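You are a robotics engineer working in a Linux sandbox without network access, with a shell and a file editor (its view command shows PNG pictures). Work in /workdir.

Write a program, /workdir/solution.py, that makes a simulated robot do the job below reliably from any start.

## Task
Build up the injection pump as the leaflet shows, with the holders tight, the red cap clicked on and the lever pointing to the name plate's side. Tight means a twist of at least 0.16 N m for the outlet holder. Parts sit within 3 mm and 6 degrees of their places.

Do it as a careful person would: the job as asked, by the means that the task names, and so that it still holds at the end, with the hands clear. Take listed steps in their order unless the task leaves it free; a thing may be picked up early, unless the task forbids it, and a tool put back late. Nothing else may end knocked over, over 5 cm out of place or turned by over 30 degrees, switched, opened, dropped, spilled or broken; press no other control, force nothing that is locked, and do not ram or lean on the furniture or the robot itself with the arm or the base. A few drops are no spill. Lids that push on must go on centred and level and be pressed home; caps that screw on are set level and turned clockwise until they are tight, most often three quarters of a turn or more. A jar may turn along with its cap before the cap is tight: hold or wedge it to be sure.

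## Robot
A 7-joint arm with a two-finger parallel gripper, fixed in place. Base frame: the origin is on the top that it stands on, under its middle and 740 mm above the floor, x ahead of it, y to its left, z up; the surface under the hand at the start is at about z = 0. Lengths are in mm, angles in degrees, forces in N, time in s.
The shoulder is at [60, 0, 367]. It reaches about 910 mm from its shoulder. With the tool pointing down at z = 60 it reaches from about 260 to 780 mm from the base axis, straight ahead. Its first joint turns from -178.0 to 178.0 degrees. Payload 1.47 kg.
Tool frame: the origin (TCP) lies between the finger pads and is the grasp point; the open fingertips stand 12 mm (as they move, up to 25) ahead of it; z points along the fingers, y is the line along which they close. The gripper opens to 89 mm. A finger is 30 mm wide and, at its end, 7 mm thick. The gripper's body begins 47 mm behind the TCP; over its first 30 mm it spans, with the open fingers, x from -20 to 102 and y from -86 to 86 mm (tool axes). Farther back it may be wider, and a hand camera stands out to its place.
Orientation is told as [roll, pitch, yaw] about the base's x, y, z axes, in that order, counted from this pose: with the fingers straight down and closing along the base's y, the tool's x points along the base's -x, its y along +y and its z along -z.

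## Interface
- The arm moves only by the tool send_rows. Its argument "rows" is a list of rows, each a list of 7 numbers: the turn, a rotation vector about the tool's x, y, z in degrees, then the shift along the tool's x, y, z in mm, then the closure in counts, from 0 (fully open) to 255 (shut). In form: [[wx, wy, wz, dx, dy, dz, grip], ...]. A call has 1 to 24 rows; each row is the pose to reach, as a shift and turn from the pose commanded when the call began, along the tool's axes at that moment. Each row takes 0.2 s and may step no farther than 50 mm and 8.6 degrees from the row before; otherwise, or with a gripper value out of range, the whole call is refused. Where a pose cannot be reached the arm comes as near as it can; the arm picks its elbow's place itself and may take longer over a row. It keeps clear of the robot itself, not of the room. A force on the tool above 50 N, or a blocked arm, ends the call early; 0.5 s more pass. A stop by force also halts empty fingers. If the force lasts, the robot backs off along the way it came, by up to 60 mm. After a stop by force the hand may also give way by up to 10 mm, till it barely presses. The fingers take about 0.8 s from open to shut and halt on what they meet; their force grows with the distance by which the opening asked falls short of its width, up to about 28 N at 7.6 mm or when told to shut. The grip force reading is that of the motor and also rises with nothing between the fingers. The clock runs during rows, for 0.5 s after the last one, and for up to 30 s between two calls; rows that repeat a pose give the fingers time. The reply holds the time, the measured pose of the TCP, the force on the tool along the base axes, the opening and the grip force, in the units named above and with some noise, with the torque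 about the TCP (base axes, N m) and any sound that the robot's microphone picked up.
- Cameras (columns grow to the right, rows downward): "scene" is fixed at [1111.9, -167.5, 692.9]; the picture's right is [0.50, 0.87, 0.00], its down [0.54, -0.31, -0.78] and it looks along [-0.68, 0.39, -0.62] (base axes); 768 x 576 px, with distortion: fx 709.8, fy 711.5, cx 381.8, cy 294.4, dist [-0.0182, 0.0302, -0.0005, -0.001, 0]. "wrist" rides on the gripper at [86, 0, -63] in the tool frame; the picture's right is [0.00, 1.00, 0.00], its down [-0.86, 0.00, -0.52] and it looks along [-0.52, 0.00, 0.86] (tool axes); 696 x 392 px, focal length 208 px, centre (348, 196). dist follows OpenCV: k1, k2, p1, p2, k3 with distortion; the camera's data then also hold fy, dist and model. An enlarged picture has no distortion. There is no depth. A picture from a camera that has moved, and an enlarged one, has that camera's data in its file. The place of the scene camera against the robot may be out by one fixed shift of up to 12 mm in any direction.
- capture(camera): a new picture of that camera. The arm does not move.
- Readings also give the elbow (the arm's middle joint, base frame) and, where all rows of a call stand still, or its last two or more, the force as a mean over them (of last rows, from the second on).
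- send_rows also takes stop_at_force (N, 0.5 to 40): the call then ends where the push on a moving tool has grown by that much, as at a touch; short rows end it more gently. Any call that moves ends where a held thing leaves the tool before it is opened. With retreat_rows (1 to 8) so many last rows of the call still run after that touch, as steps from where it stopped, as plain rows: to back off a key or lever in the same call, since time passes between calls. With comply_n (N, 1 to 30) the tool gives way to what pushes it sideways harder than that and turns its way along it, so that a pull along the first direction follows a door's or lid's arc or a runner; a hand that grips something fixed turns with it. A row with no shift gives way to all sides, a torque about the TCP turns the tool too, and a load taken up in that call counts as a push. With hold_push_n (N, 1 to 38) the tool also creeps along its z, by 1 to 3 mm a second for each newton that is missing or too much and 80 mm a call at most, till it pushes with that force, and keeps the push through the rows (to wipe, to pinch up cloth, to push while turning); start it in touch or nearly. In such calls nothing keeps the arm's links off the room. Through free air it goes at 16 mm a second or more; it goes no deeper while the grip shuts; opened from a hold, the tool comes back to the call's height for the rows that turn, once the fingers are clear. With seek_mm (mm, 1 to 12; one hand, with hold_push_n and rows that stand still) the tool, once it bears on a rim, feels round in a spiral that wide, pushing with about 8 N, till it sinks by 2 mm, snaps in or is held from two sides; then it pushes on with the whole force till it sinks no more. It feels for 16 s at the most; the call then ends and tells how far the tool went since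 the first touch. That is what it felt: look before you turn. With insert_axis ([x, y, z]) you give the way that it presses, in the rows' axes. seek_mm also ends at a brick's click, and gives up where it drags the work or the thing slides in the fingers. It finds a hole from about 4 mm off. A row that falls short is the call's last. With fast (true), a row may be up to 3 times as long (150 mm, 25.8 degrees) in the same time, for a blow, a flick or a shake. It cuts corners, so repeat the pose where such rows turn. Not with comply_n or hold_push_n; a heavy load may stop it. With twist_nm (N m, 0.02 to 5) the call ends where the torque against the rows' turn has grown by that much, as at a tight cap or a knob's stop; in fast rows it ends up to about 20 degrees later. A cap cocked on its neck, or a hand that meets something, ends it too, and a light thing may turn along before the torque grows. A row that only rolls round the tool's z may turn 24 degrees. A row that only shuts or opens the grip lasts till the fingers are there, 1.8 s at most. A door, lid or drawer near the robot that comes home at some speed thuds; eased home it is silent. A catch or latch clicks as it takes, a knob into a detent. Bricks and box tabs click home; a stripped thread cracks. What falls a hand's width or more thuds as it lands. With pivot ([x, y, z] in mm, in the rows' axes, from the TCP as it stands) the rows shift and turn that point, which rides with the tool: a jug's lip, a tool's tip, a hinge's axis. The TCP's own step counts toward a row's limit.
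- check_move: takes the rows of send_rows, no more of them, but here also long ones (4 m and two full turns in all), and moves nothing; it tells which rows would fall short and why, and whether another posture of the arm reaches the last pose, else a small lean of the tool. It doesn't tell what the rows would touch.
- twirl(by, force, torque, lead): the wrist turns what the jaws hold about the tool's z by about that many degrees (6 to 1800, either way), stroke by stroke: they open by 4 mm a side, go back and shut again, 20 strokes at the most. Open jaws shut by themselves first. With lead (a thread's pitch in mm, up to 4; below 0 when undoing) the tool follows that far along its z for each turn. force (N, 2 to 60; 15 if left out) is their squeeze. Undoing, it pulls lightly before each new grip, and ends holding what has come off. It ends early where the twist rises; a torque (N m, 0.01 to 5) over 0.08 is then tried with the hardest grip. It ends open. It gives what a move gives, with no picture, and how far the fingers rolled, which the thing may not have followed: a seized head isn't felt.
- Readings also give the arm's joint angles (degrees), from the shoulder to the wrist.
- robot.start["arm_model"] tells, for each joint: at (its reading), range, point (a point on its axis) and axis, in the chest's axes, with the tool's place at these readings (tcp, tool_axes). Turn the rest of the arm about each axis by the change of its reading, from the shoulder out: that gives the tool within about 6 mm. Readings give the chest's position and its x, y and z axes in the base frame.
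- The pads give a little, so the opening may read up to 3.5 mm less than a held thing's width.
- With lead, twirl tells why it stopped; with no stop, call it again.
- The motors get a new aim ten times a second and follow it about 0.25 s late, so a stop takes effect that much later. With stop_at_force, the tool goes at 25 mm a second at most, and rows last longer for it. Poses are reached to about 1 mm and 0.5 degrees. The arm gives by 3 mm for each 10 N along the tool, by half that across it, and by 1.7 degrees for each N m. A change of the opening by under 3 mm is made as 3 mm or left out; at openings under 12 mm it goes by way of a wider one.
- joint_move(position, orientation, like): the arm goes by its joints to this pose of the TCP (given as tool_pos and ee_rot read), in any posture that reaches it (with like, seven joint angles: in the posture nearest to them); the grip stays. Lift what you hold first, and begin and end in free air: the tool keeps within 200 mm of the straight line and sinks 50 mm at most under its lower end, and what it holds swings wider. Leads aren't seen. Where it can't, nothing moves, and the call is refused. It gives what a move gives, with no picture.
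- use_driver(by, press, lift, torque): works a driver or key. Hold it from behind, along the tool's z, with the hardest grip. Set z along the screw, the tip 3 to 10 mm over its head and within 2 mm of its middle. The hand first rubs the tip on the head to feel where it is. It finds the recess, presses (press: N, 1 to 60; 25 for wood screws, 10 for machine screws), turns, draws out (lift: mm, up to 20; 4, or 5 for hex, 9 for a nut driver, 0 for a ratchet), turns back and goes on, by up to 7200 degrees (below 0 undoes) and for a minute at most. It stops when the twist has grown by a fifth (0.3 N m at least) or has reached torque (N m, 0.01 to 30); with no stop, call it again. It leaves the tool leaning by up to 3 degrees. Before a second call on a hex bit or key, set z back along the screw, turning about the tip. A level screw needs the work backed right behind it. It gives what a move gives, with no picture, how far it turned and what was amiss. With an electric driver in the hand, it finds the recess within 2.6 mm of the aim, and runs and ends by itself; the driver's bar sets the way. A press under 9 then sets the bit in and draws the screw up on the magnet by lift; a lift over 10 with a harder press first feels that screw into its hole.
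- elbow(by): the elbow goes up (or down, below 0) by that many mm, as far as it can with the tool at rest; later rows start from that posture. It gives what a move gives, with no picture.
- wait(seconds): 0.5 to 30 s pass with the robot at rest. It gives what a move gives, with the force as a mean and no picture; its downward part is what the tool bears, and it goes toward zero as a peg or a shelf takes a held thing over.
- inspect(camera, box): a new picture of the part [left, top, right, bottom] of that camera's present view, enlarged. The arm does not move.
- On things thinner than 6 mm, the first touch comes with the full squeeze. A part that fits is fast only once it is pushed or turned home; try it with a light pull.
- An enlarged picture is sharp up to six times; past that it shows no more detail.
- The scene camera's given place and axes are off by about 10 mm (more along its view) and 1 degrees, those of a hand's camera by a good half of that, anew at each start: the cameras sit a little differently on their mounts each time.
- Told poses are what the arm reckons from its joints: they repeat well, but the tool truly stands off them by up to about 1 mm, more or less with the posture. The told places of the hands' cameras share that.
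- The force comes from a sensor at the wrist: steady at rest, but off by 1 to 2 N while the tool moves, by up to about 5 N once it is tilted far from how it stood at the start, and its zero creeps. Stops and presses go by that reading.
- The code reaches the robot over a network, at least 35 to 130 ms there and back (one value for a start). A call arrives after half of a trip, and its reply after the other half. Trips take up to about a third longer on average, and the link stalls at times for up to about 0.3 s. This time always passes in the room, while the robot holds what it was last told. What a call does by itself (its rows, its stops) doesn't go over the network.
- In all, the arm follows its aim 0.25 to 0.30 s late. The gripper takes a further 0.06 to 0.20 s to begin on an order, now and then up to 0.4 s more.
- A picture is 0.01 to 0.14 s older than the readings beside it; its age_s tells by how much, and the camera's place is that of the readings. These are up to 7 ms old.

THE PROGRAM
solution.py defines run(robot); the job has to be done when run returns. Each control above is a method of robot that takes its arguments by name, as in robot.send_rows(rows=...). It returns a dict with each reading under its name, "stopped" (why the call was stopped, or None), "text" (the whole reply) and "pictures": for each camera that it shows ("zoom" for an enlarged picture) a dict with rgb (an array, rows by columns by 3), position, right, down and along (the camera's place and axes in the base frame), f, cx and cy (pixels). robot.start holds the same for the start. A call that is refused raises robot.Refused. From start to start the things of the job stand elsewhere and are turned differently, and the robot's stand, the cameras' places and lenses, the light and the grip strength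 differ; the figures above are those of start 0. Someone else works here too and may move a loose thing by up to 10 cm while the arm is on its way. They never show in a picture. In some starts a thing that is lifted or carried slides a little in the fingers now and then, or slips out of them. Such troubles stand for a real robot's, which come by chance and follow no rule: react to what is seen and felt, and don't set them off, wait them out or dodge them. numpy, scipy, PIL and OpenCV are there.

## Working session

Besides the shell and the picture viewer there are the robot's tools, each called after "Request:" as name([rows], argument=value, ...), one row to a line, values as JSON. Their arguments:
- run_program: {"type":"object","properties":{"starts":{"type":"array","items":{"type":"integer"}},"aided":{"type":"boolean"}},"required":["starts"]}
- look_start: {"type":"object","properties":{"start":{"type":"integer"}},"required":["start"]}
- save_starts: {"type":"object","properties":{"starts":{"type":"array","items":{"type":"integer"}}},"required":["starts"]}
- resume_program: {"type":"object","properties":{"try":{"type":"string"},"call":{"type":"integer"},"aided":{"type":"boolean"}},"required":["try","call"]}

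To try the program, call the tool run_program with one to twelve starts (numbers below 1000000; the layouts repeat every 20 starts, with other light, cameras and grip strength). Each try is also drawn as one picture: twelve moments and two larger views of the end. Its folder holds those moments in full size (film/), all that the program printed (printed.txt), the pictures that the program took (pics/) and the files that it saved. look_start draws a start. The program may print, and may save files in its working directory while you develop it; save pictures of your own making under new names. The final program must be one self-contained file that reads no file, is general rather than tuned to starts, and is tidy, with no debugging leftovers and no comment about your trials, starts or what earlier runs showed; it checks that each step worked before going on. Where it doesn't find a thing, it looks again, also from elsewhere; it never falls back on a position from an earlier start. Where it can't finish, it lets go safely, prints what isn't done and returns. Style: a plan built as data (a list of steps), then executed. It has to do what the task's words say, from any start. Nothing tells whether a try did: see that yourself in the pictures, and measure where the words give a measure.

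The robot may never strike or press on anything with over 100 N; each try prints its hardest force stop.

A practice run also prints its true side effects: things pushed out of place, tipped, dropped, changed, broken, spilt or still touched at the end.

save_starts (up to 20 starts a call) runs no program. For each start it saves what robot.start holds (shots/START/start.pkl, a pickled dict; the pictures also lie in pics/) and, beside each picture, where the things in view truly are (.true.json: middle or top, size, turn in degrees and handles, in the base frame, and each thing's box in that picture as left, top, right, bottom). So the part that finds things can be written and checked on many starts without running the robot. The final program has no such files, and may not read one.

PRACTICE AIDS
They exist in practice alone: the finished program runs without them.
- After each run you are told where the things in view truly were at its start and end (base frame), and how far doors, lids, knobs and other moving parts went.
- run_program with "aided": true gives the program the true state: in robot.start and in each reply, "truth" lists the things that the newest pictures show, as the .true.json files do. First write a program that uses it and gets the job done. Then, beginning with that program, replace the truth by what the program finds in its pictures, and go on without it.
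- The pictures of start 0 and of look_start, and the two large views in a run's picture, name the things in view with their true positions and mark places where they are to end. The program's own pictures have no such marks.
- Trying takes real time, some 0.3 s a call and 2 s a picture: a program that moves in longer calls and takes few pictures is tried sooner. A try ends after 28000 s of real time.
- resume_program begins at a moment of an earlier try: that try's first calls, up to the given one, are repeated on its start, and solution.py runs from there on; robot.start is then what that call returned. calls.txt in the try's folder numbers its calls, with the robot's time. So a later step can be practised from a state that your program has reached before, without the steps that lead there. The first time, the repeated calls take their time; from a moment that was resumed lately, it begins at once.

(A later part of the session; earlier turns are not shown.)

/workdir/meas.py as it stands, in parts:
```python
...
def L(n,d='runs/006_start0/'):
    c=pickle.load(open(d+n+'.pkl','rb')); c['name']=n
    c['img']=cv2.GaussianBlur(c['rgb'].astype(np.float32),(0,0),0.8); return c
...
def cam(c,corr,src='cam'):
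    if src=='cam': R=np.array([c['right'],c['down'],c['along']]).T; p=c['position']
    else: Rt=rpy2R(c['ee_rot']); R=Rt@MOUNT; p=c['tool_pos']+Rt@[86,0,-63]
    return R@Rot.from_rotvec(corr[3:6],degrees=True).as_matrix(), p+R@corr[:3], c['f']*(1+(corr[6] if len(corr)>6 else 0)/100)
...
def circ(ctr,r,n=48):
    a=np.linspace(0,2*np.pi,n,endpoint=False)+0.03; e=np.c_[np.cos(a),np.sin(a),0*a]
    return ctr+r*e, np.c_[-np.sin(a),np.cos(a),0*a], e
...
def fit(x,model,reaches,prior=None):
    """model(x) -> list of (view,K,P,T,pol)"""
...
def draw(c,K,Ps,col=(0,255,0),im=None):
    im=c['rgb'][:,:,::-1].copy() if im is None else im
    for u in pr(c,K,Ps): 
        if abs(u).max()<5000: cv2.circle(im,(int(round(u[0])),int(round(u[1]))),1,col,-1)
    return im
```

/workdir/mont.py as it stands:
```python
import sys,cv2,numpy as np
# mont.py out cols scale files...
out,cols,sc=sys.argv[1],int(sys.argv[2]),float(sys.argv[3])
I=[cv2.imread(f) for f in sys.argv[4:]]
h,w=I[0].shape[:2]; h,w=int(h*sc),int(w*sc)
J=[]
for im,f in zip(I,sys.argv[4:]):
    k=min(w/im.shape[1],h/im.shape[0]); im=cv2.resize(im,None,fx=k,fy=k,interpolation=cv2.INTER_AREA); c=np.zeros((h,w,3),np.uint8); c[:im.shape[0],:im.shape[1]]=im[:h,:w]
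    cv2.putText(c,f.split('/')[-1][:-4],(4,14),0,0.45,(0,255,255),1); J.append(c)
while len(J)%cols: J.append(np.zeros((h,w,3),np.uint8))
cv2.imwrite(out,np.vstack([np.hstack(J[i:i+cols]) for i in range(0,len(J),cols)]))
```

```bash
cd /workdir; cat > t4.py <<'E'
from meas import *
import sys
from matplotlib.path import Path
E
python3 -c "import matplotlib" ; cat > rev.py <<'E'
from meas import *
CORR=np.array([3.269,0.784,8.275,-0.181,0.322,0.099])
def inside(prof,Q):
    r=np.hypot(Q[...,0],Q[...,1]);z=Q[...,2];ins=np.zeros(r.shape,bool)
    for (r0,z0),(r1,z1) in zip(prof,np.roll(prof,-1,0)):
        if abs(z0-z1)>1e-9: ins^=((z0>z)!=(z1>z))&(r<r0+(z-z0)*(r1-r0)/(z1-z0))
    return ins
def rev_edges(prof,eye,n=40):
    P=[];T=[]
    for r,z in prof:
        if r>0: p,t,_=circ(np.array([0,0,z]),r,n);P.append(p);T.append(t)
    rho=np.hypot(*eye[:2]);ph=np.arctan2(eye[1],eye[0])
    for (r0,z0),(r1,z1) in zip(prof[:-1],prof[1:]):
        if z1-z0>3.0+1e-6 and abs(r1-r0)<1e-6:
            for s in (-1,1):
                a=ph+s*np.arccos(min(1,r0/rho)); z=z0+(z1-z0)*np.linspace(.08,.92,10)
                P.append(np.c_[0*z+r0*np.cos(a),0*z+r0*np.sin(a),z]);T.append(np.tile([0,0,1.],(10,1)))
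    return np.vstack(P),np.vstack(T)
def visible(prof,P,eye):
    d=eye-P;d/=np.linalg.norm(d,axis=1,keepdims=True); s=np.r_[0.15,0.4,np.arange(0.8,70,0.7)]
    return ~inside(prof,P[:,None]+s[None,:,None]*d[:,None]).any(1)
def fitshape(names,x,shape,posef,reaches=(2,1.2,.7,.4,.3),w=1.0,out='my/a.png',extra=None,d='runs/006_start0/',corr=CORR):
    V=[L(n,d) if isinstance(n,str) else n for n in names]; x=np.array(x,float); n0=len(x); x0=x.copy()
    x=np.r_[x,np.zeros(2*len(V))]
    def K_(x,i,c):
        cc=corr.copy(); cc[:2]+=x[n0+2*i:n0+2*i+2]; return cam(c,cc,'tool') if c['rgb'].shape[1]==696 else cam(c,cc-corr,'cam')
    for reach in reaches:
        M=[]
        for i,c in enumerate(V):
            K=K_(x,i,c);R,p=posef(x);prof=np.array(shape(x),float);eye=R.T@(K[1]-p);P,T=rev_edges(prof,eye);m=visible(prof,P,eye)
            if extra: m&=extra(P)
            M.append(m)
        def model(x):
            o=[];R,p=posef(x);prof=np.array(shape(x),float)
            for i,c in enumerate(V):
                K=K_(x,i,c);P,T=rev_edges(prof,R.T@(K[1]-p));o.append((c,K,P[M[i]]@R.T+p,T[M[i]]@R.T,0))
            return o
        x,r=fit(x,model,[reach],lambda x:np.r_[(x[:n0]-x0)*0.02*w,x[n0:]*0.2])
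    print(x[:n0],'shifts',x[n0:],'mad',np.median(abs(np.concatenate(r))))
    I=[cv2.resize(draw(c,K,P),(696,392)) for c,K,P,T,_ in model(x)][:4]
    while len(I)<4: I.append(0*I[0])
    cv2.imwrite(out,np.vstack([np.hstack(I[:2]),np.hstack(I[2:4])]))
    return x
up=lambda x:(np.eye(3),np.array(x[:3]))
E
cat > t4.py <<'E'
from rev import *
print('ele')
sh=lambda x:[(0,-52),(x[3]-x[10],-52),(x[3],-52+x[10]),(x[3],x[4]),(x[5]-x[11],x[4]),(x[5],x[4]+x[11]),(x[5],x[6]),(x[7],x[6]),(x[7],-x[12]),(x[7]-x[12],0),(x[8],0),(x[9],x[9]-x[8]),(x[9],x[13]),(0,x[13])]
fitshape(['ele2','ele0','ele1','ele3','ele4'],[610,71,52,4,-40,8,-14,11.5,5.8,4.7,.8,1,.6,-11],sh,up,out='my/a.png')
print('val')
sh=lambda x:[(0,x[3]),(x[4],x[3]),(x[4],x[5]-.6),(x[4]-.6,x[5]),(x[6],x[5]),(x[6],-x[7]),(x[6]-x[8],0),(0,0)]
fitshape(['val0','val1','val2','val3'],[590,325,69,-23,11.5,-12,4.5,1.5,1.5],sh,up,out='my/b.png')
print('cap')
sh=lambda x:[(0,x[3]),(x[4],x[3]),(x[4],-x[5]),(x[6],0),(0,0)]
fitshape(['cap0','cap1','cap2'],[443,427,19,-19,14.5,2,12.5],sh,up,out='my/c.png')
E
python3 t4.py
```

```text
eleTraceback (most recent call last):
  File "<string>", line 1, in <module>
    import matplotlib
ModuleNotFoundError: No module named 'matplotlib'
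Traceback (most recent call last):
  File "/workdir/t4.py", line 4, in <module>
    fitshape(['ele2','ele0','ele1','ele3','ele4'],[610,71,52,4,-40,8,-14,11.5,5.8,4.7,.8,1,.6,-11],sh,up,out='my/a.png')
    ~~~~~~~~^^^^^^^^^^^^^^^^^^^^^^^^^^^^^^^^^^^^^^^^^^^^^^^^^^^^^^^^^^^^^^^^^^^^^^^^^^^^^^^^^^^^^^^^^^^^^^^^^^^^^^^^^^^^
  File "/workdir/rev.py", line 38, in fitshape
    x,r=fit(x,model,[reach],lambda x:np.r_[(x[:n0]-x0)*0.02*w,x[n0:]*0.2])
        ~~~^^^^^^^^^^^^^^^^^^^^^^^^^^^^^^^^^^^^^^^^^^^^^^^^^^^^^^^^^^^^^^^
  File "/workdir/meas.py", line 43, in fit
    x=least_squares(res,x,loss='cauchy',f_scale=max(reach/3,0.1),max_nfev=15).x
      ~~~~~~~~~~~~~^^^^^^^^^^^^^^^^^^^^^^^^^^^^^^^^^^^^^^^^^^^^^^^^^^^^^^^^^^
  File "/workdir/meas.py", line 41, in res
    r=[((n*pr(c,K,P)).sum(1)-d)[ok]/ppm for (c,K,P,T,_),(n,d,ok,ppm) in zip(model(x),C)]
                                                                            ~~~~~^^^
  File "/workdir/rev.py", line 36, in model
    K=K_(x,i,c);P,T=rev_edges(prof,R.T@(K[1]-p));o.append((c,K,P[M[i]]@R.T+p,T[M[i]]@R.T,0))
                                                               ~^^^^^^
IndexError: boolean index did not match indexed array along axis 0; size of axis is 480 but size of corresponding boolean axis is 540
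```

View /workdir/my/a.png

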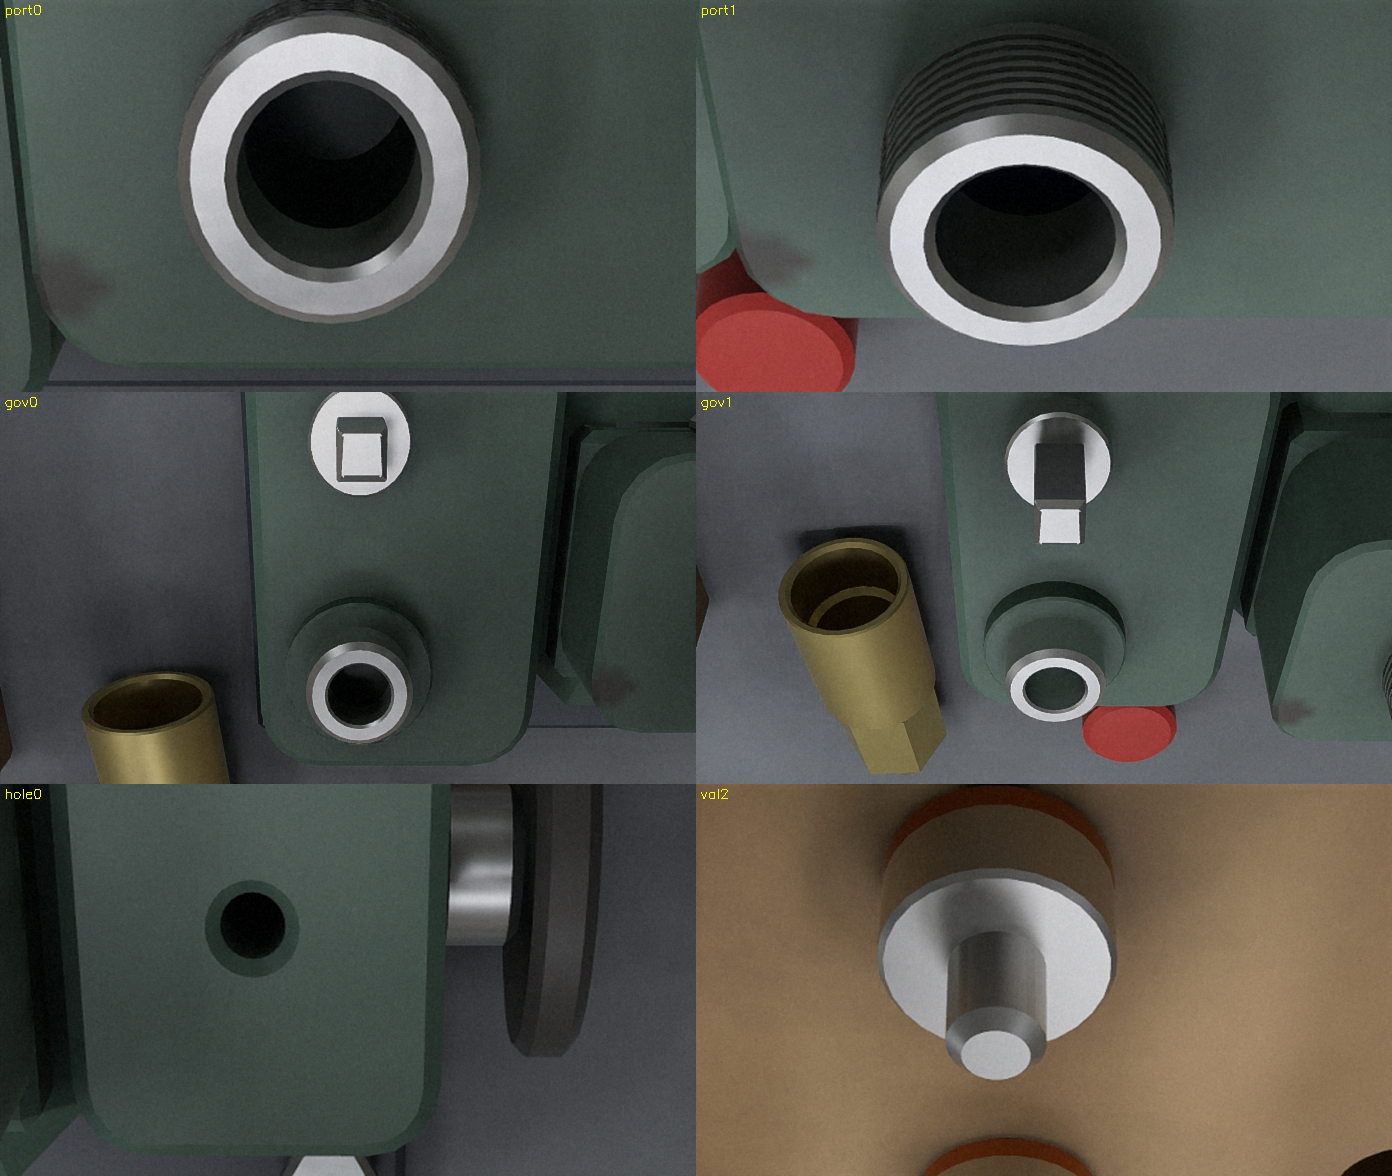

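```bash
cd /workdir; python3 - <<'E'
s=open('rev.py').read()
s=s.replace("def rev_edges(prof,eye,n=40):","def rev_edges(prof,eye,n=40,ref=None):\n    ref=prof if ref is None else ref")
s=s.replace("for r,z in prof:\n        if r>0:","for (r,z),q in zip(prof,ref):\n        if q[0]>0:")
s=s.replace("for (r0,z0),(r1,z1) in zip(prof[:-1],prof[1:]):\n        if z1-z0>3.0+1e-6 and abs(r1-r0)<1e-6:","for (r0,z0),(r1,z1),dd in zip(prof[:-1],prof[1:],np.diff(ref,axis=0)):\n        if dd[1]>3.0+1e-6 and abs(dd[0])<1e-6:")
s=s.replace("rev_edges(prof,eye);m","rev_edges(prof,eye,ref=REF);m").replace("R.T@(K[1]-p));o.append","R.T@(K[1]-p),ref=REF);o.append").replace("x0=x.copy()\n","x0=x.copy(); REF=np.array(shape(x),float)\n")
open('rev.py','w').write(s)
E
python3 t4.py
```

```text
ele
[610.081  71.1    51.663   3.941 -41.204   7.973 -14.537  11.526   5.763   4.742   0.749   1.014   0.616 -10.877] shifts [ 0.202 -0.041  0.393  0.102  0.209 -0.028  0.281  0.04   0.039 -0.201] mad 0.02229554402350975
val
[590.597 324.66   69.182 -22.689  11.509 -11.034   4.715   1.537   1.5  ] shifts [ 0.047  0.169 -0.082  0.21  -0.079  0.085  0.167  0.215] mad 0.013916083210512794
cap
[443.535 427.255  19.631 -18.691  14.466   2.025  12.472] shifts [ 0.506  0.004 -0.143 -0.021  0.213  0.591] mad 0.023245230737817615
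```

View /workdir/my/a.png

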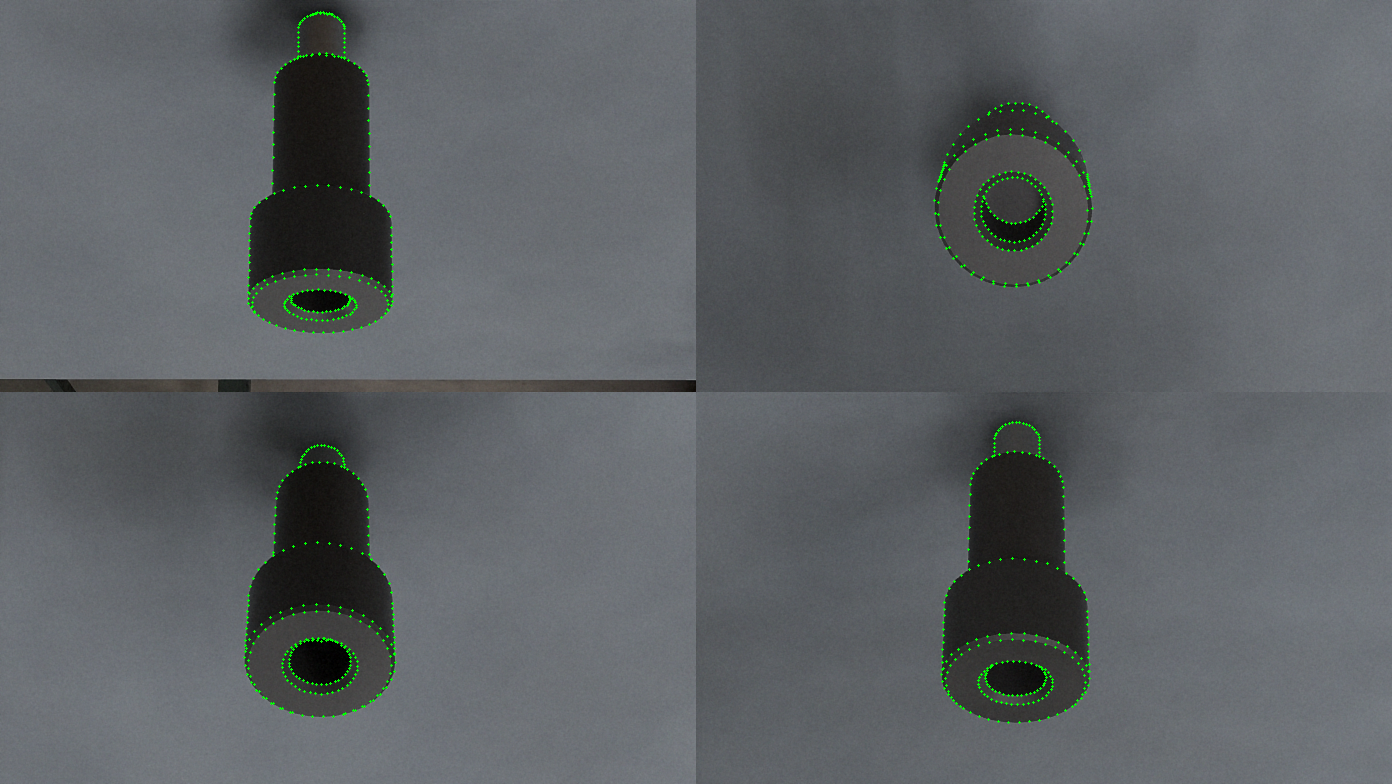

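```bash
cd /workdir; cat > t5.py <<'E'
from rev import *
print('port')
sh=lambda x:[(0,-12),(x[3],-12),(x[3],-x[4]),(x[5],0),(x[6],0),(x[7],-x[8]),(x[7],-12.01)]
fitshape(['port0','port1','port2','port3','port4'],[398.5,325,106,13.6,1.3,12.4,9.3,8.25,1],sh,up,out='my/a.png',extra=lambda P:P[:,2]>-2,reaches=(1,.7,.4,.3))
print('neck')
sh=lambda x:[(0,x[9]),(x[10],x[9]),(x[10],x[11]),(x[3],x[11]),(x[3],-x[4]),(x[5],0),(x[6],0),(x[7],-x[8]),(x[7],-12.01)]
fitshape(['gov0','gov1','gov2','gov3','gov4'],[468.6,345,81,10.3,1.3,9,6.6,6,.6,-15,15,-10],sh,up,out='my/b.png',reaches=(1.5,1,.7,.4,.3))
print('hole')
sh=lambda x:[(20,-10),(20,0),(x[3],0),(x[4],-x[5]),(x[4],-10)]
fitshape(['hole0','hole1','hole2','hole3'],[226.5,325,66,5.3,3.7,1.6],sh,up,out='my/c.png',extra=lambda P:(P[:,2]>-5)&(np.hypot(P[:,0],P[:,1])<10),reaches=(3,2,1,.7,.4,.3))
def lying(x):
    R=Rot.from_euler('zyz',[0,x[3],x[4]],degrees=True).as_matrix(); return R,np.array(x[:3])
print('holder')
sh=lambda x:[(x[15],0),(x[5]-x[6],0),(x[5],x[6]),(x[5],x[7]),(x[8],x[9]),(13,x[9]),(13,x[10]),(x[11],x[10]),(x[11],x[12]),(x[13],x[12]),(x[13],x[14]-1),(x[13]-1,x[14]),(0,x[14]),(0,50),(12,50),(12,x[18]+1),(x[16],x[18]),(x[16],x[17]),(x[15],0)]
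a=np.radians(89)
fitshape(['hol0','hol1','hol2','hol3','hol4'],[407-40*np.cos(a),4,17.5,90,89,17,.6,40,15.5,41.5,68,6.5,76,5.5,80,15,14,1,14],sh,lying,out='my/d.png',extra=lambda P:(P[:,2]<41.8)|(np.hypot(P[:,0],P[:,1])<8),reaches=(3,2,1.5,1,.7,.4,.3))
print('dip')
sh=lambda x:[(0,0),(x[5]-x[6],0),(x[5],x[6]),(x[5],x[7]),(x[8],x[7]),(x[8],x[9]),(x[10],x[11]),(x[10],x[12]-x[13]),(x[10]-x[13],x[12]),(0,x[12])]
a=np.radians(-147)
fitshape(['dip1','dip2'],[751-32*np.cos(a),393-32*np.sin(a),10.3,94,-147,3,1,38,8,42,6.7,44,64,1.7],sh,lying,out='my/e.png',reaches=(3,2,1.5,1,.7,.4,.3))
E
python3 t5.py; python3 mont.py my/f.png 2 0.55 my/a.png my/b.png my/c.png my/d.png my/e.png runs/006_start0/spr1.png
```

```text
port
[398.594 324.899 106.306  13.531   1.269  12.32    9.275   8.256   1.046] shifts [-0.129  0.328 -0.029  0.223 -0.084  0.273  0.168  0.337  0.142  0.123] mad 0.014569161732971932
neck
[468.51  344.756  81.056  10.      1.32    8.828   6.428   6.606   0.231 -14.887  14.549 -10.401] shifts [ 0.009 -0.198 -0.168 -0.079  0.046 -0.151  0.214  0.295  0.115 -0.076] mad 0.03138585660600826
hole
[228.452 324.99   64.505   3.353   3.353   0.   ] shifts [ 0.005  0.401 -0.101 -0.032  0.097  0.003 -0.018 -0.031] mad 0.0068484282502483795
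holder
[406.937   1.893  21.187  96.482  89.355  16.787   0.409  38.918  16.82   40.623  65.573   6.879  76.905   6.912  79.835  13.491  14.164   3.629  17.344] shifts [-1.625  0.344 -1.593  0.313  0.038 -0.042 -0.113  0.089  1.988  0.32 ] mad 0.04875449174375949
dip
[ 775.998  409.796    8.253   91.2   -146.145    3.293   -0.504   34.627    8.373   40.709    6.735   41.277   62.37     1.532] shifts [-0.061 -0.165 -0.214  0.173] mad 0.05416456726101951
```

View /workdir/my/f.png

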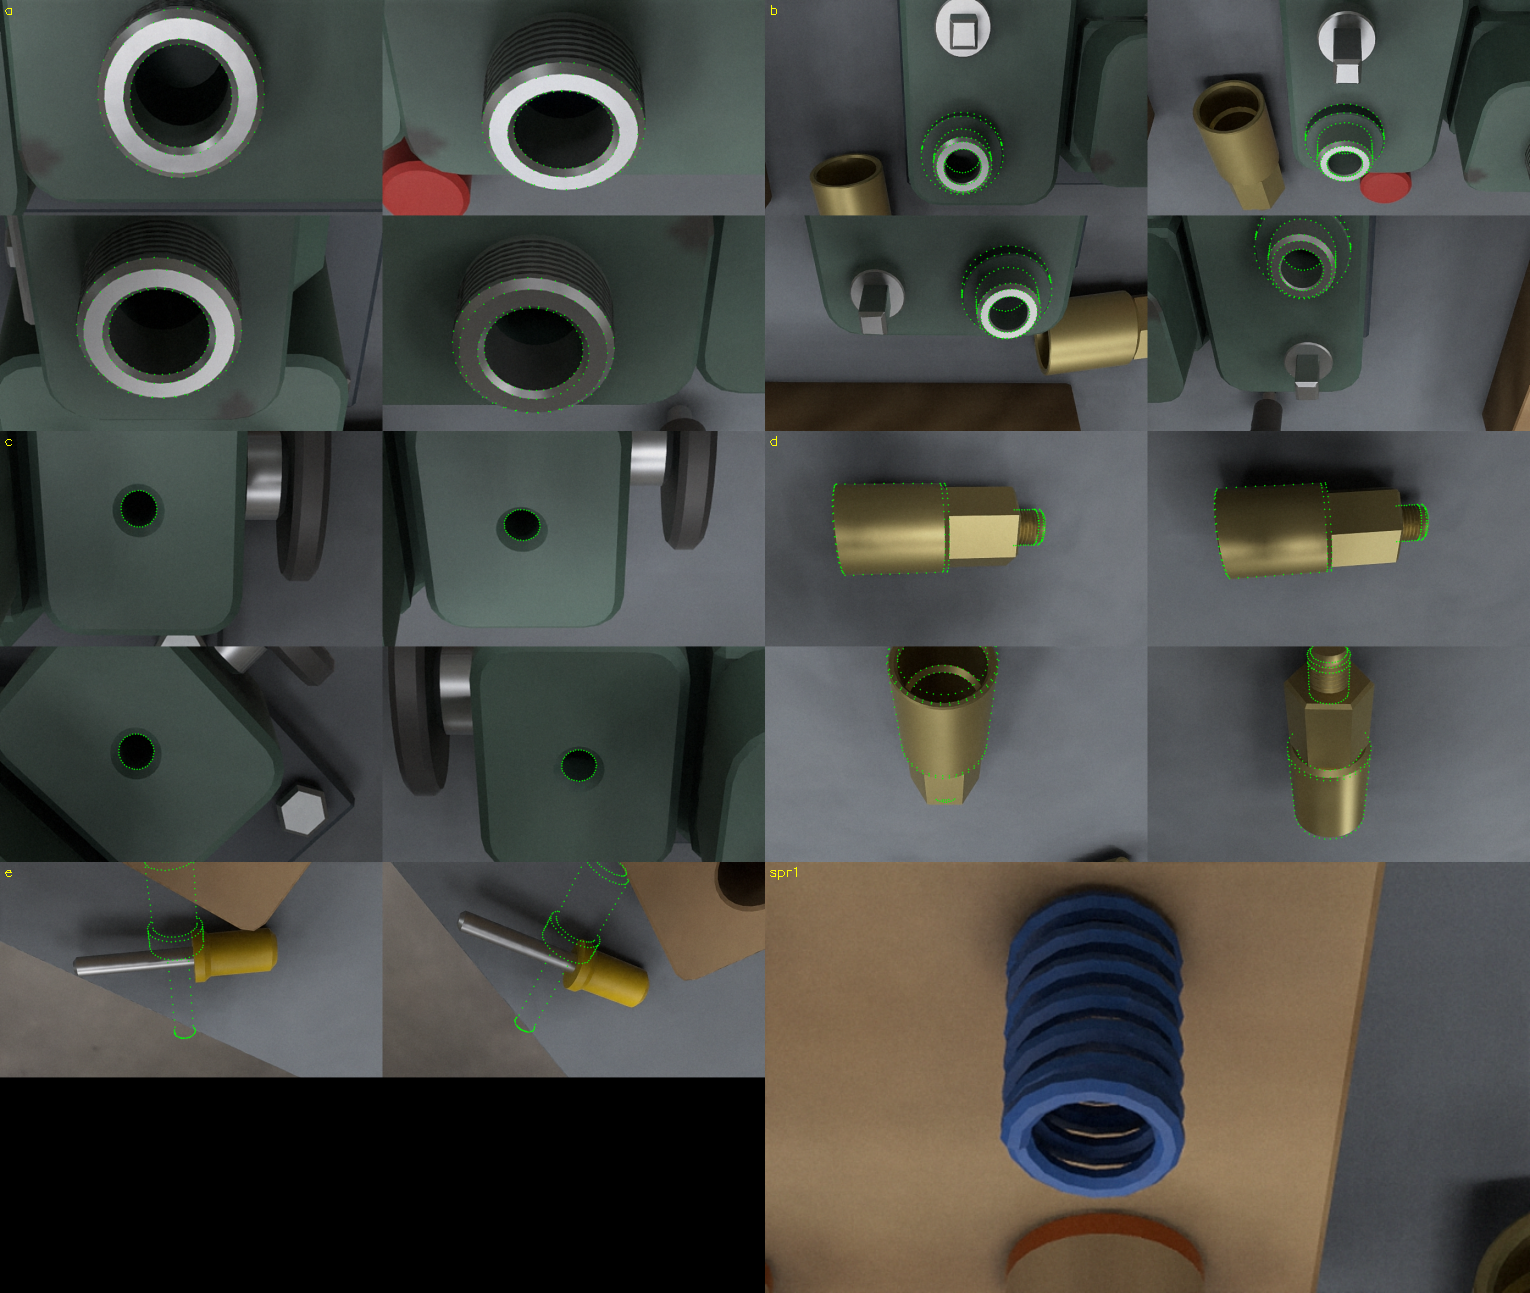

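```bash
cd /workdir; cat >> rev.py <<'E'
def lying(x):
    R=Rot.from_euler('zyz',[0,x[3],x[4]],degrees=True).as_matrix(); return R,np.array(x[:3])
def onz(c,u,z,corr=CORR):
    R,p,f=cam(c,corr,'tool'); d=R@[(u[0]-c['cx']+.5)/f,(u[1]-c['cy']+.5)/f,1]; return p+d*(z-p[2])/d[2]
def tri(obs,corr=CORR):
    M0=np.zeros((3,3));b=np.zeros(3)
    for c,u in obs:
        R,p,f=cam(c,corr,'tool'); d=R@[(u[0]-c['cx']+.5)/f,(u[1]-c['cy']+.5)/f,1]; d/=np.linalg.norm(d)
        M=np.eye(3)-np.outer(d,d);M0+=M;b+=M@p
    return np.linalg.solve(M0,b)
E
cat > t5.py <<'E'
from rev import *
c=L('dip1'); a=onz(c,(135,191),10); b=onz(c,(503,157),6); print(a,b,np.linalg.norm(a-b)); yw=np.degrees(np.arctan2(*(b-a)[1::-1]))
sh=lambda x:[(0,0),(x[5]-x[6],0),(x[5],x[6]),(x[5],x[7]),(x[8],x[7]),(x[8],x[9]),(x[10],x[11]),(x[10],x[12]-x[13]),(x[10]-x[13],x[12]),(0,x[12])]
fitshape(['dip1','dip2'],[*a,94,yw,3,1,38,8,41.5,6.7,43,64,1.7],sh,lying,out='my/a.png',reaches=(1.5,1,.7,.4,.3),w=3)
print('holder')
sh=lambda x:[(x[15],0),(x[5]-x[6],0),(x[5],x[6]),(x[5],x[7]),(x[8],x[9]),(13,x[9]),(13,x[10]),(x[11],x[10]),(x[11],x[12]),(x[13],x[12]),(x[13],x[14]-1),(x[13]-1,x[14]),(0,x[14]),(0,50),(12,50),(12,x[18]+1),(x[16],x[18]),(x[16],x[17]),(x[15],0)]
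for z0 in (21.5,):
  fitshape(['hol0','hol1','hol2','hol3','hol4'],[407,3,z0,96.7,89.3,17,.6,40.5,15.5,42,68,6.5,76,5.5,80,15,14,1,14],sh,lying,out='my/b.png',extra=lambda P:(P[:,2]<42.8)|(np.hypot(P[:,0],P[:,1])<8),reaches=(1,.7,.7,.4,.3),w=3)
print('spring')
sh=lambda x:[(x[4],-22),(x[3],-22),(x[3],-x[5]),(x[3]-1,0),(x[4]+1,0),(x[4],-x[5]),(x[4],-22)]
fitshape(['spr0','spr1','spr2','spr3'],[590,275,68,8,5.3,1.2],sh,up,out='my/c.png',reaches=(1,.7,.4))
E
python3 t5.py; d=runs/006_start0; python3 mont.py my/f.png 1 1 my/a.png my/b.png; python3 mont.py my/g.png 2 1 $d/lev1.png $d/lev2.png $d/gov2.png $d/gov3.png
```

```text
[769.434 365.571  10.   ] [733.427 419.27    6.   ] 64.777673387
[769.264 365.655  10.164  93.729 123.574   2.974   1.242  38.205   8.054  41.288   6.567  43.269  64.287   1.965] shifts [ 0.197  0.036  0.258 -0.042] mad 0.03053535607222939
holder
[407.068   4.037  20.988  96.586  89.364  16.821   0.47   38.992  14.811  40.972  67.903   6.902  75.514   5.487  78.662  14.866  13.883   1.121  13.075] shifts [ 0.632  0.405  0.669  0.24  -0.034  0.198 -0.02  -0.301 -0.238  0.103] mad 0.042857713348474026
spring
[590.246 274.501  68.172   7.792   5.234   1.587] shifts [ 0.131 -0.194  0.162 -0.084 -0.114 -0.088  0.174  0.282] mad 0.09499211615925339
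```

View /workdir/my/f.png

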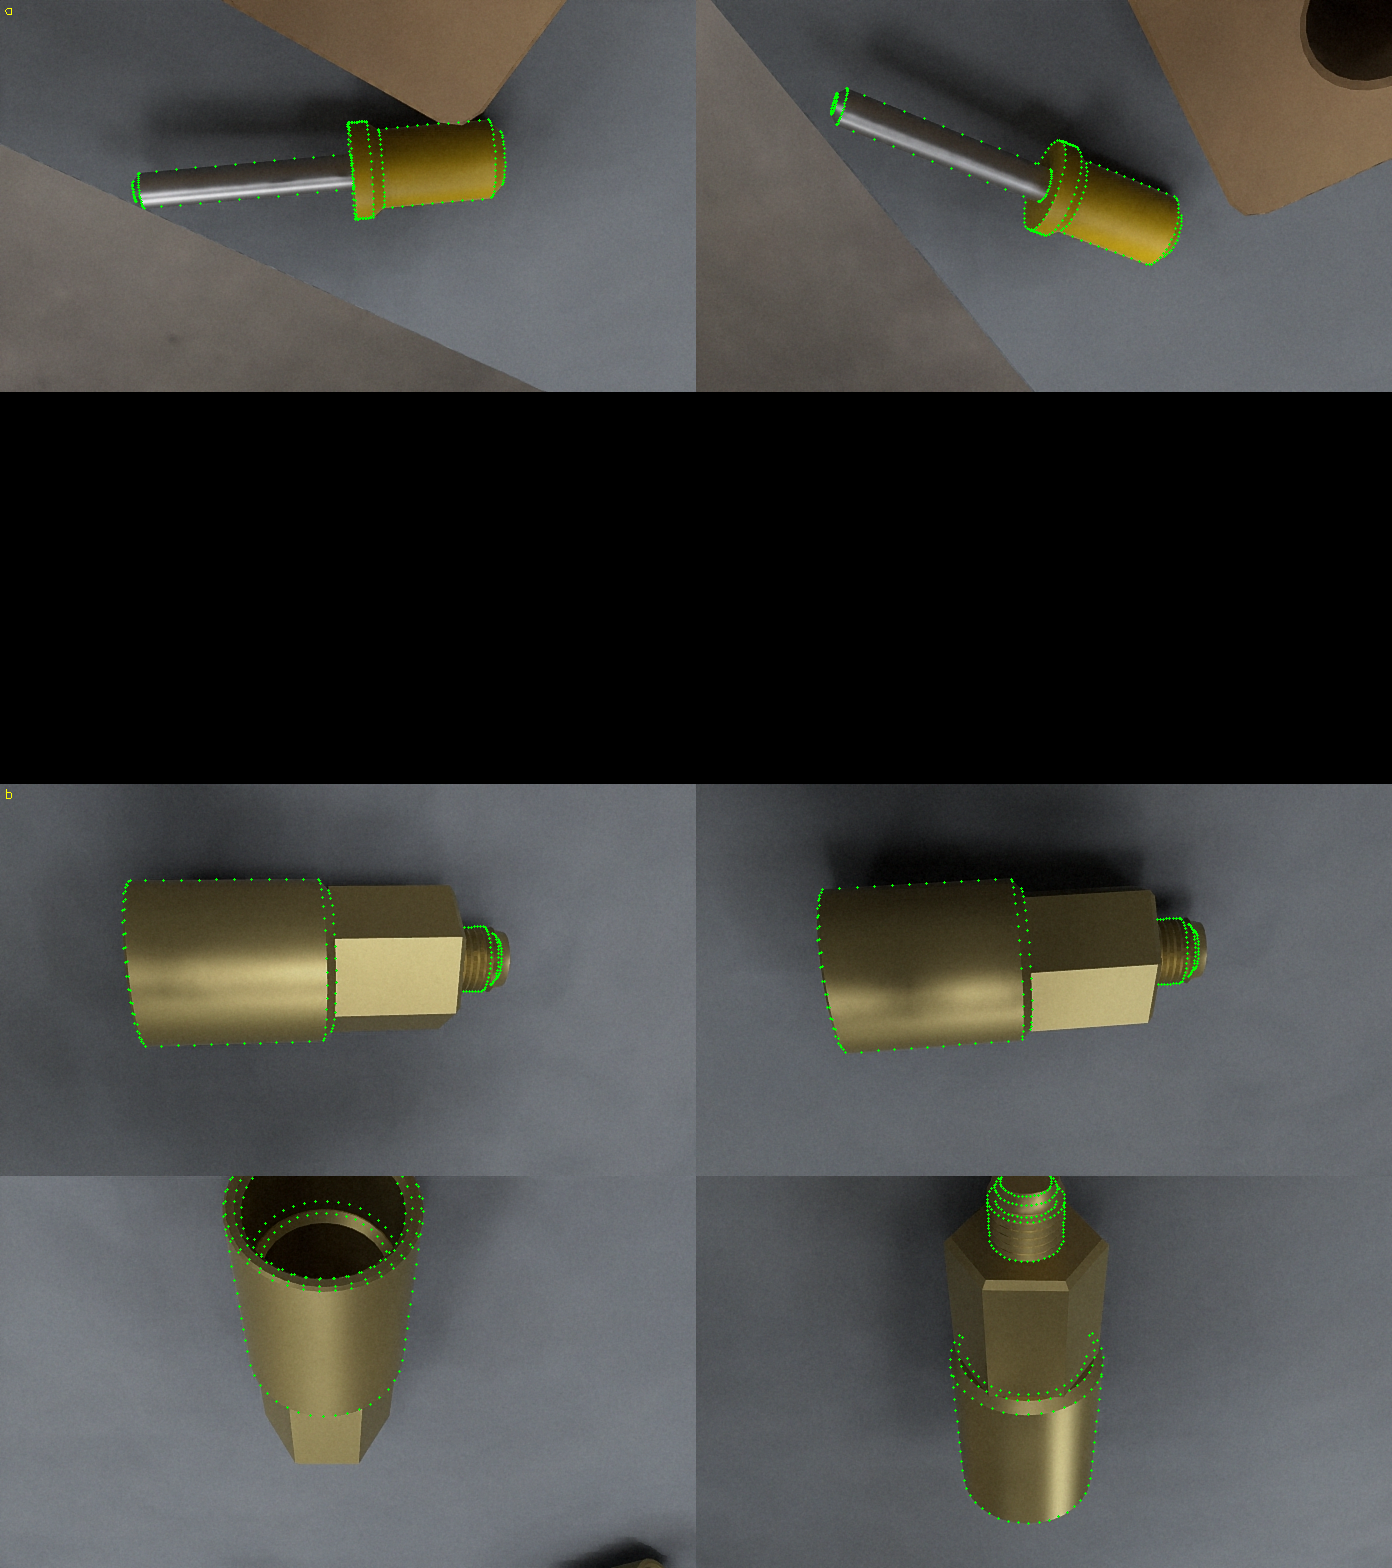

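View /workdir/my/g.png

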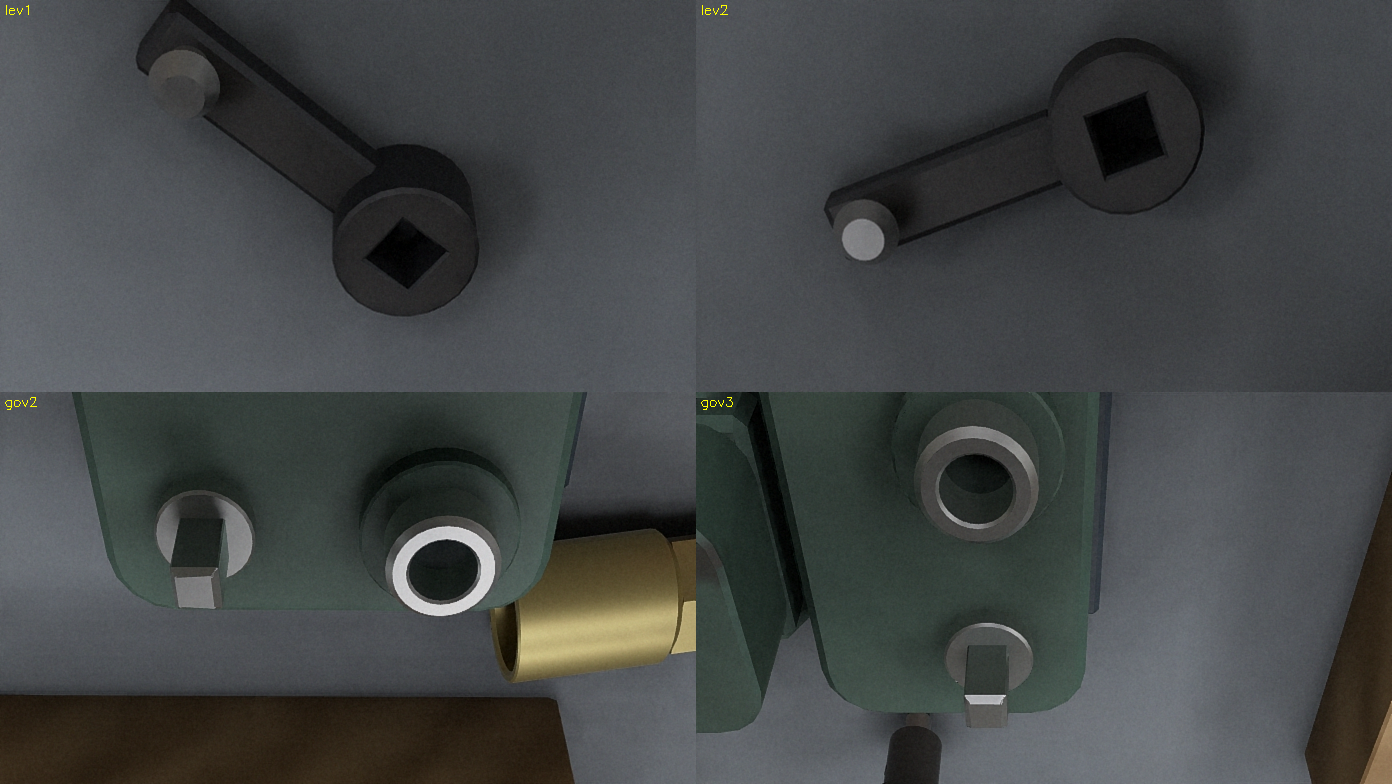

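```bash
cd /workdir; cat > t6.py <<'E'
from rev import *
h0,h1,h3=L('hol0'),L('hol1'),L('hol3')
R,p=lying([407.068,4.037,20.988,96.586,89.364])
for a,b,c in [((463,152),(461,180),(372,114)),((457,229),(452,238),(290,114))]:
    print('hex',R.T@(tri([(h0,a),(h1,b),(h3,c)])-p))
l0,l1,l2=L('lev0'),L('lev1'),L('lev2')
pin=tri([(l0,(185,71)),(l1,(183,94)),(l2,(167,240))]); print('pin',pin)
cs=[tri([(l0,a),(l1,b),(l2,c)]) for a,b,c in [((404,209),(403,218),(388,116)),((451,250),(448,250),(451,92)),((409,294),(408,289),(472,155)),((364,257),(365,256),(409,180))]]
cs=np.array(cs);print(cs,np.linalg.norm(cs-np.roll(cs,1,0),axis=1)); hub=cs.mean(0); print(hub,np.linalg.norm((pin-hub)[:2]))
x=(pin-hub)*[1,1,0];x/=np.linalg.norm(x);Rl=np.array([x,np.cross([0,0,1],x),[0,0,1]]).T;o=hub*[1,1,0]; print(np.degrees(np.arctan2(x[1],x[0])))
def model(x):
    out=[]
    R=Rot.from_euler('z',x[2],degrees=True).as_matrix();p=np.r_[x[:2],0]
    for i in range(4):
        c=V[i];cc=CORR.copy();cc[:2]+=x[20+2*i:22+2*i];K=cam(c,cc,'tool');eye=R.T@(K[1]-p)
        def add(P,T,m=slice(None)): out.append((c,K,P[m]@R.T+p,T[m]@R.T,0))
        def line(a,b,n=10):
            a,b=np.array(a,float),np.array(b,float);add(a+np.linspace(.1,.9,n)[:,None]*(b-a),np.tile((b-a)/np.linalg.norm(b-a),(n,1)))
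        P,T,e=circ(np.array([0,0,x[3]]),x[4]);add(P,T)
        P,T,e=circ(np.array([0,0,x[3]-x[6]]),x[5]);add(P,T)
        P,T,e=circ(np.array([x[7],0,x[8]]),x[9]);add(P,T)
        P,T,e=circ(np.array([x[7],0,x[10]]),x[11]);add(P,T)
        s=x[12]
        for a,b in [((s,s),(s,-s)),((s,-s),(-s,-s)),((-s,-s),(-s,s)),((-s,s),(s,s))]: line((*a,x[3]),(*b,x[3]))
        for sg in (-1,1): line((11,sg*x[13],x[14]),(35,sg*x[13],x[14])); line((11,sg*x[15],x[16]),(35,sg*x[15],x[16]))
        line((x[17],-3,x[14]),(x[17],3,x[14]))
    return out
V=[L('lev%d'%i) for i in range(4)]
x=np.r_[hub[:2],np.degrees(np.arctan2(x[1],x[0])),hub[2],10.3,11,.7,41,pin[2],3,14,5,4.75,4.3,6,5.3,5,45,0,0,np.zeros(8)];x0=x.copy()
x,r=fit(x,model,[1,.7,.5,.3],lambda x:np.r_[(x-x0)[:20]*.05,x[20:]*.2]);print(x,np.median(abs(np.concatenate(r))))
I=[]
for c in V[:2]:
    im=None
    for cc,K,P,T,_ in model(x):
        if cc is c: im=draw(c,K,P,im=im)
    I.append(im)
V=[L('gov%d'%i) for i in range(5)]
def model(x):
    out=[];p=np.r_[x[:2],0]
    for i in range(5):
        c=V[i];cc=CORR.copy();cc[:2]+=x[10+2*i:12+2*i];K=cam(c,cc,'tool')
        def add(P,T): out.append((c,K,P+p,T,0))
        def line(a,b,n=10):
            a,b=np.array(a,float),np.array(b,float);add(a+np.linspace(.1,.9,n)[:,None]*(b-a),np.tile((b-a)/np.linalg.norm(b-a),(n,1)))
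        P,T,e=circ(np.array([0,0,x[2]]),x[3]);add(P,T)
        for s,z in ((x[4],x[5]),(x[6],x[7])):
            for a,b in [((s,s),(s,-s)),((s,-s),(-s,-s)),((-s,-s),(-s,s)),((-s,s),(s,s))]: line((*a,z),(*b,z))
    return out
top=tri([(V[0],(362,62)),(V[1],(364,134)),(V[2],(196,198)),(V[3],(290,323))]);col=tri([(V[0],(360,50)),(V[1],(363,75)),(V[2],(205,146)),(V[3],(293,269))]);print(top,col)
x=np.r_[top[:2],col[2],9,3.5,top[2],4.5,top[2]-1.5,0,0,np.zeros(10)];x0=x.copy()
x,r=fit(x,model,[1,.7,.5,.3],lambda x:np.r_[(x-x0)[:10]*.05,x[10:]*.2]);print(x,np.median(abs(np.concatenate(r))))
for c in V[:2]:
    im=None
    for cc,K,P,T,_ in model(x):
        if cc is c: im=draw(c,K,P,im=im)
    I.append(im)
cv2.imwrite('my/a.png',np.vstack([np.hstack(I[:2]),np.hstack(I[2:4])]))
print('hole')
sh=lambda x:[(20,-10),(20,0),(x[3],0),(x[4],-x[5]),(x[4],-10)]
fitshape(['hole0','hole1','hole2','hole3'],[228.4,325,66,4.85,3.35,1.5],sh,up,out='my/c.png',extra=lambda P:(P[:,2]>-5)&(np.hypot(P[:,0],P[:,1])<10),reaches=(.5,.4,.3))
E
python3 t6.py
```

```text
hex [-8.39   0.675 66.894]
hex [-19.214   0.041  66.005]
pin [208.75  140.747  15.521]
[[189.808 110.483  14.329]
 [183.713 103.469  13.263]
 [176.553 109.252  12.566]
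 [182.674 116.206  13.503]] [9.183 9.353 9.23  9.311]
[183.187 109.853  13.415] 40.09948752899518
50.394084550612384
[183.544 110.171  50.324  13.125  10.999  10.998  -0.025  40.089  15.835   3.019  12.258   4.838   4.334   5.039   5.701   5.039   5.697  44.963   0.      0.     -0.353
  -0.547  -0.264  -0.463  -0.423  -0.037   0.433  -0.426] 0.019695076846193253
[468.307 302.684  86.811] [468.363 302.856  71.054]
[464.903 307.914  67.176   8.845   3.061  83.856   4.151  82.538  -0.     -0.      3.45    5.138   3.233   2.472   5.342  -5.049  -3.467  -6.023  -5.728   2.389] 0.0642489005626058
hole
[228.471 325.034  65.958   4.875   3.354   1.507] shifts [-0.014  0.432 -0.117 -0.025  0.12   0.039  0.006 -0.1  ] mad 0.007684098276396651
```

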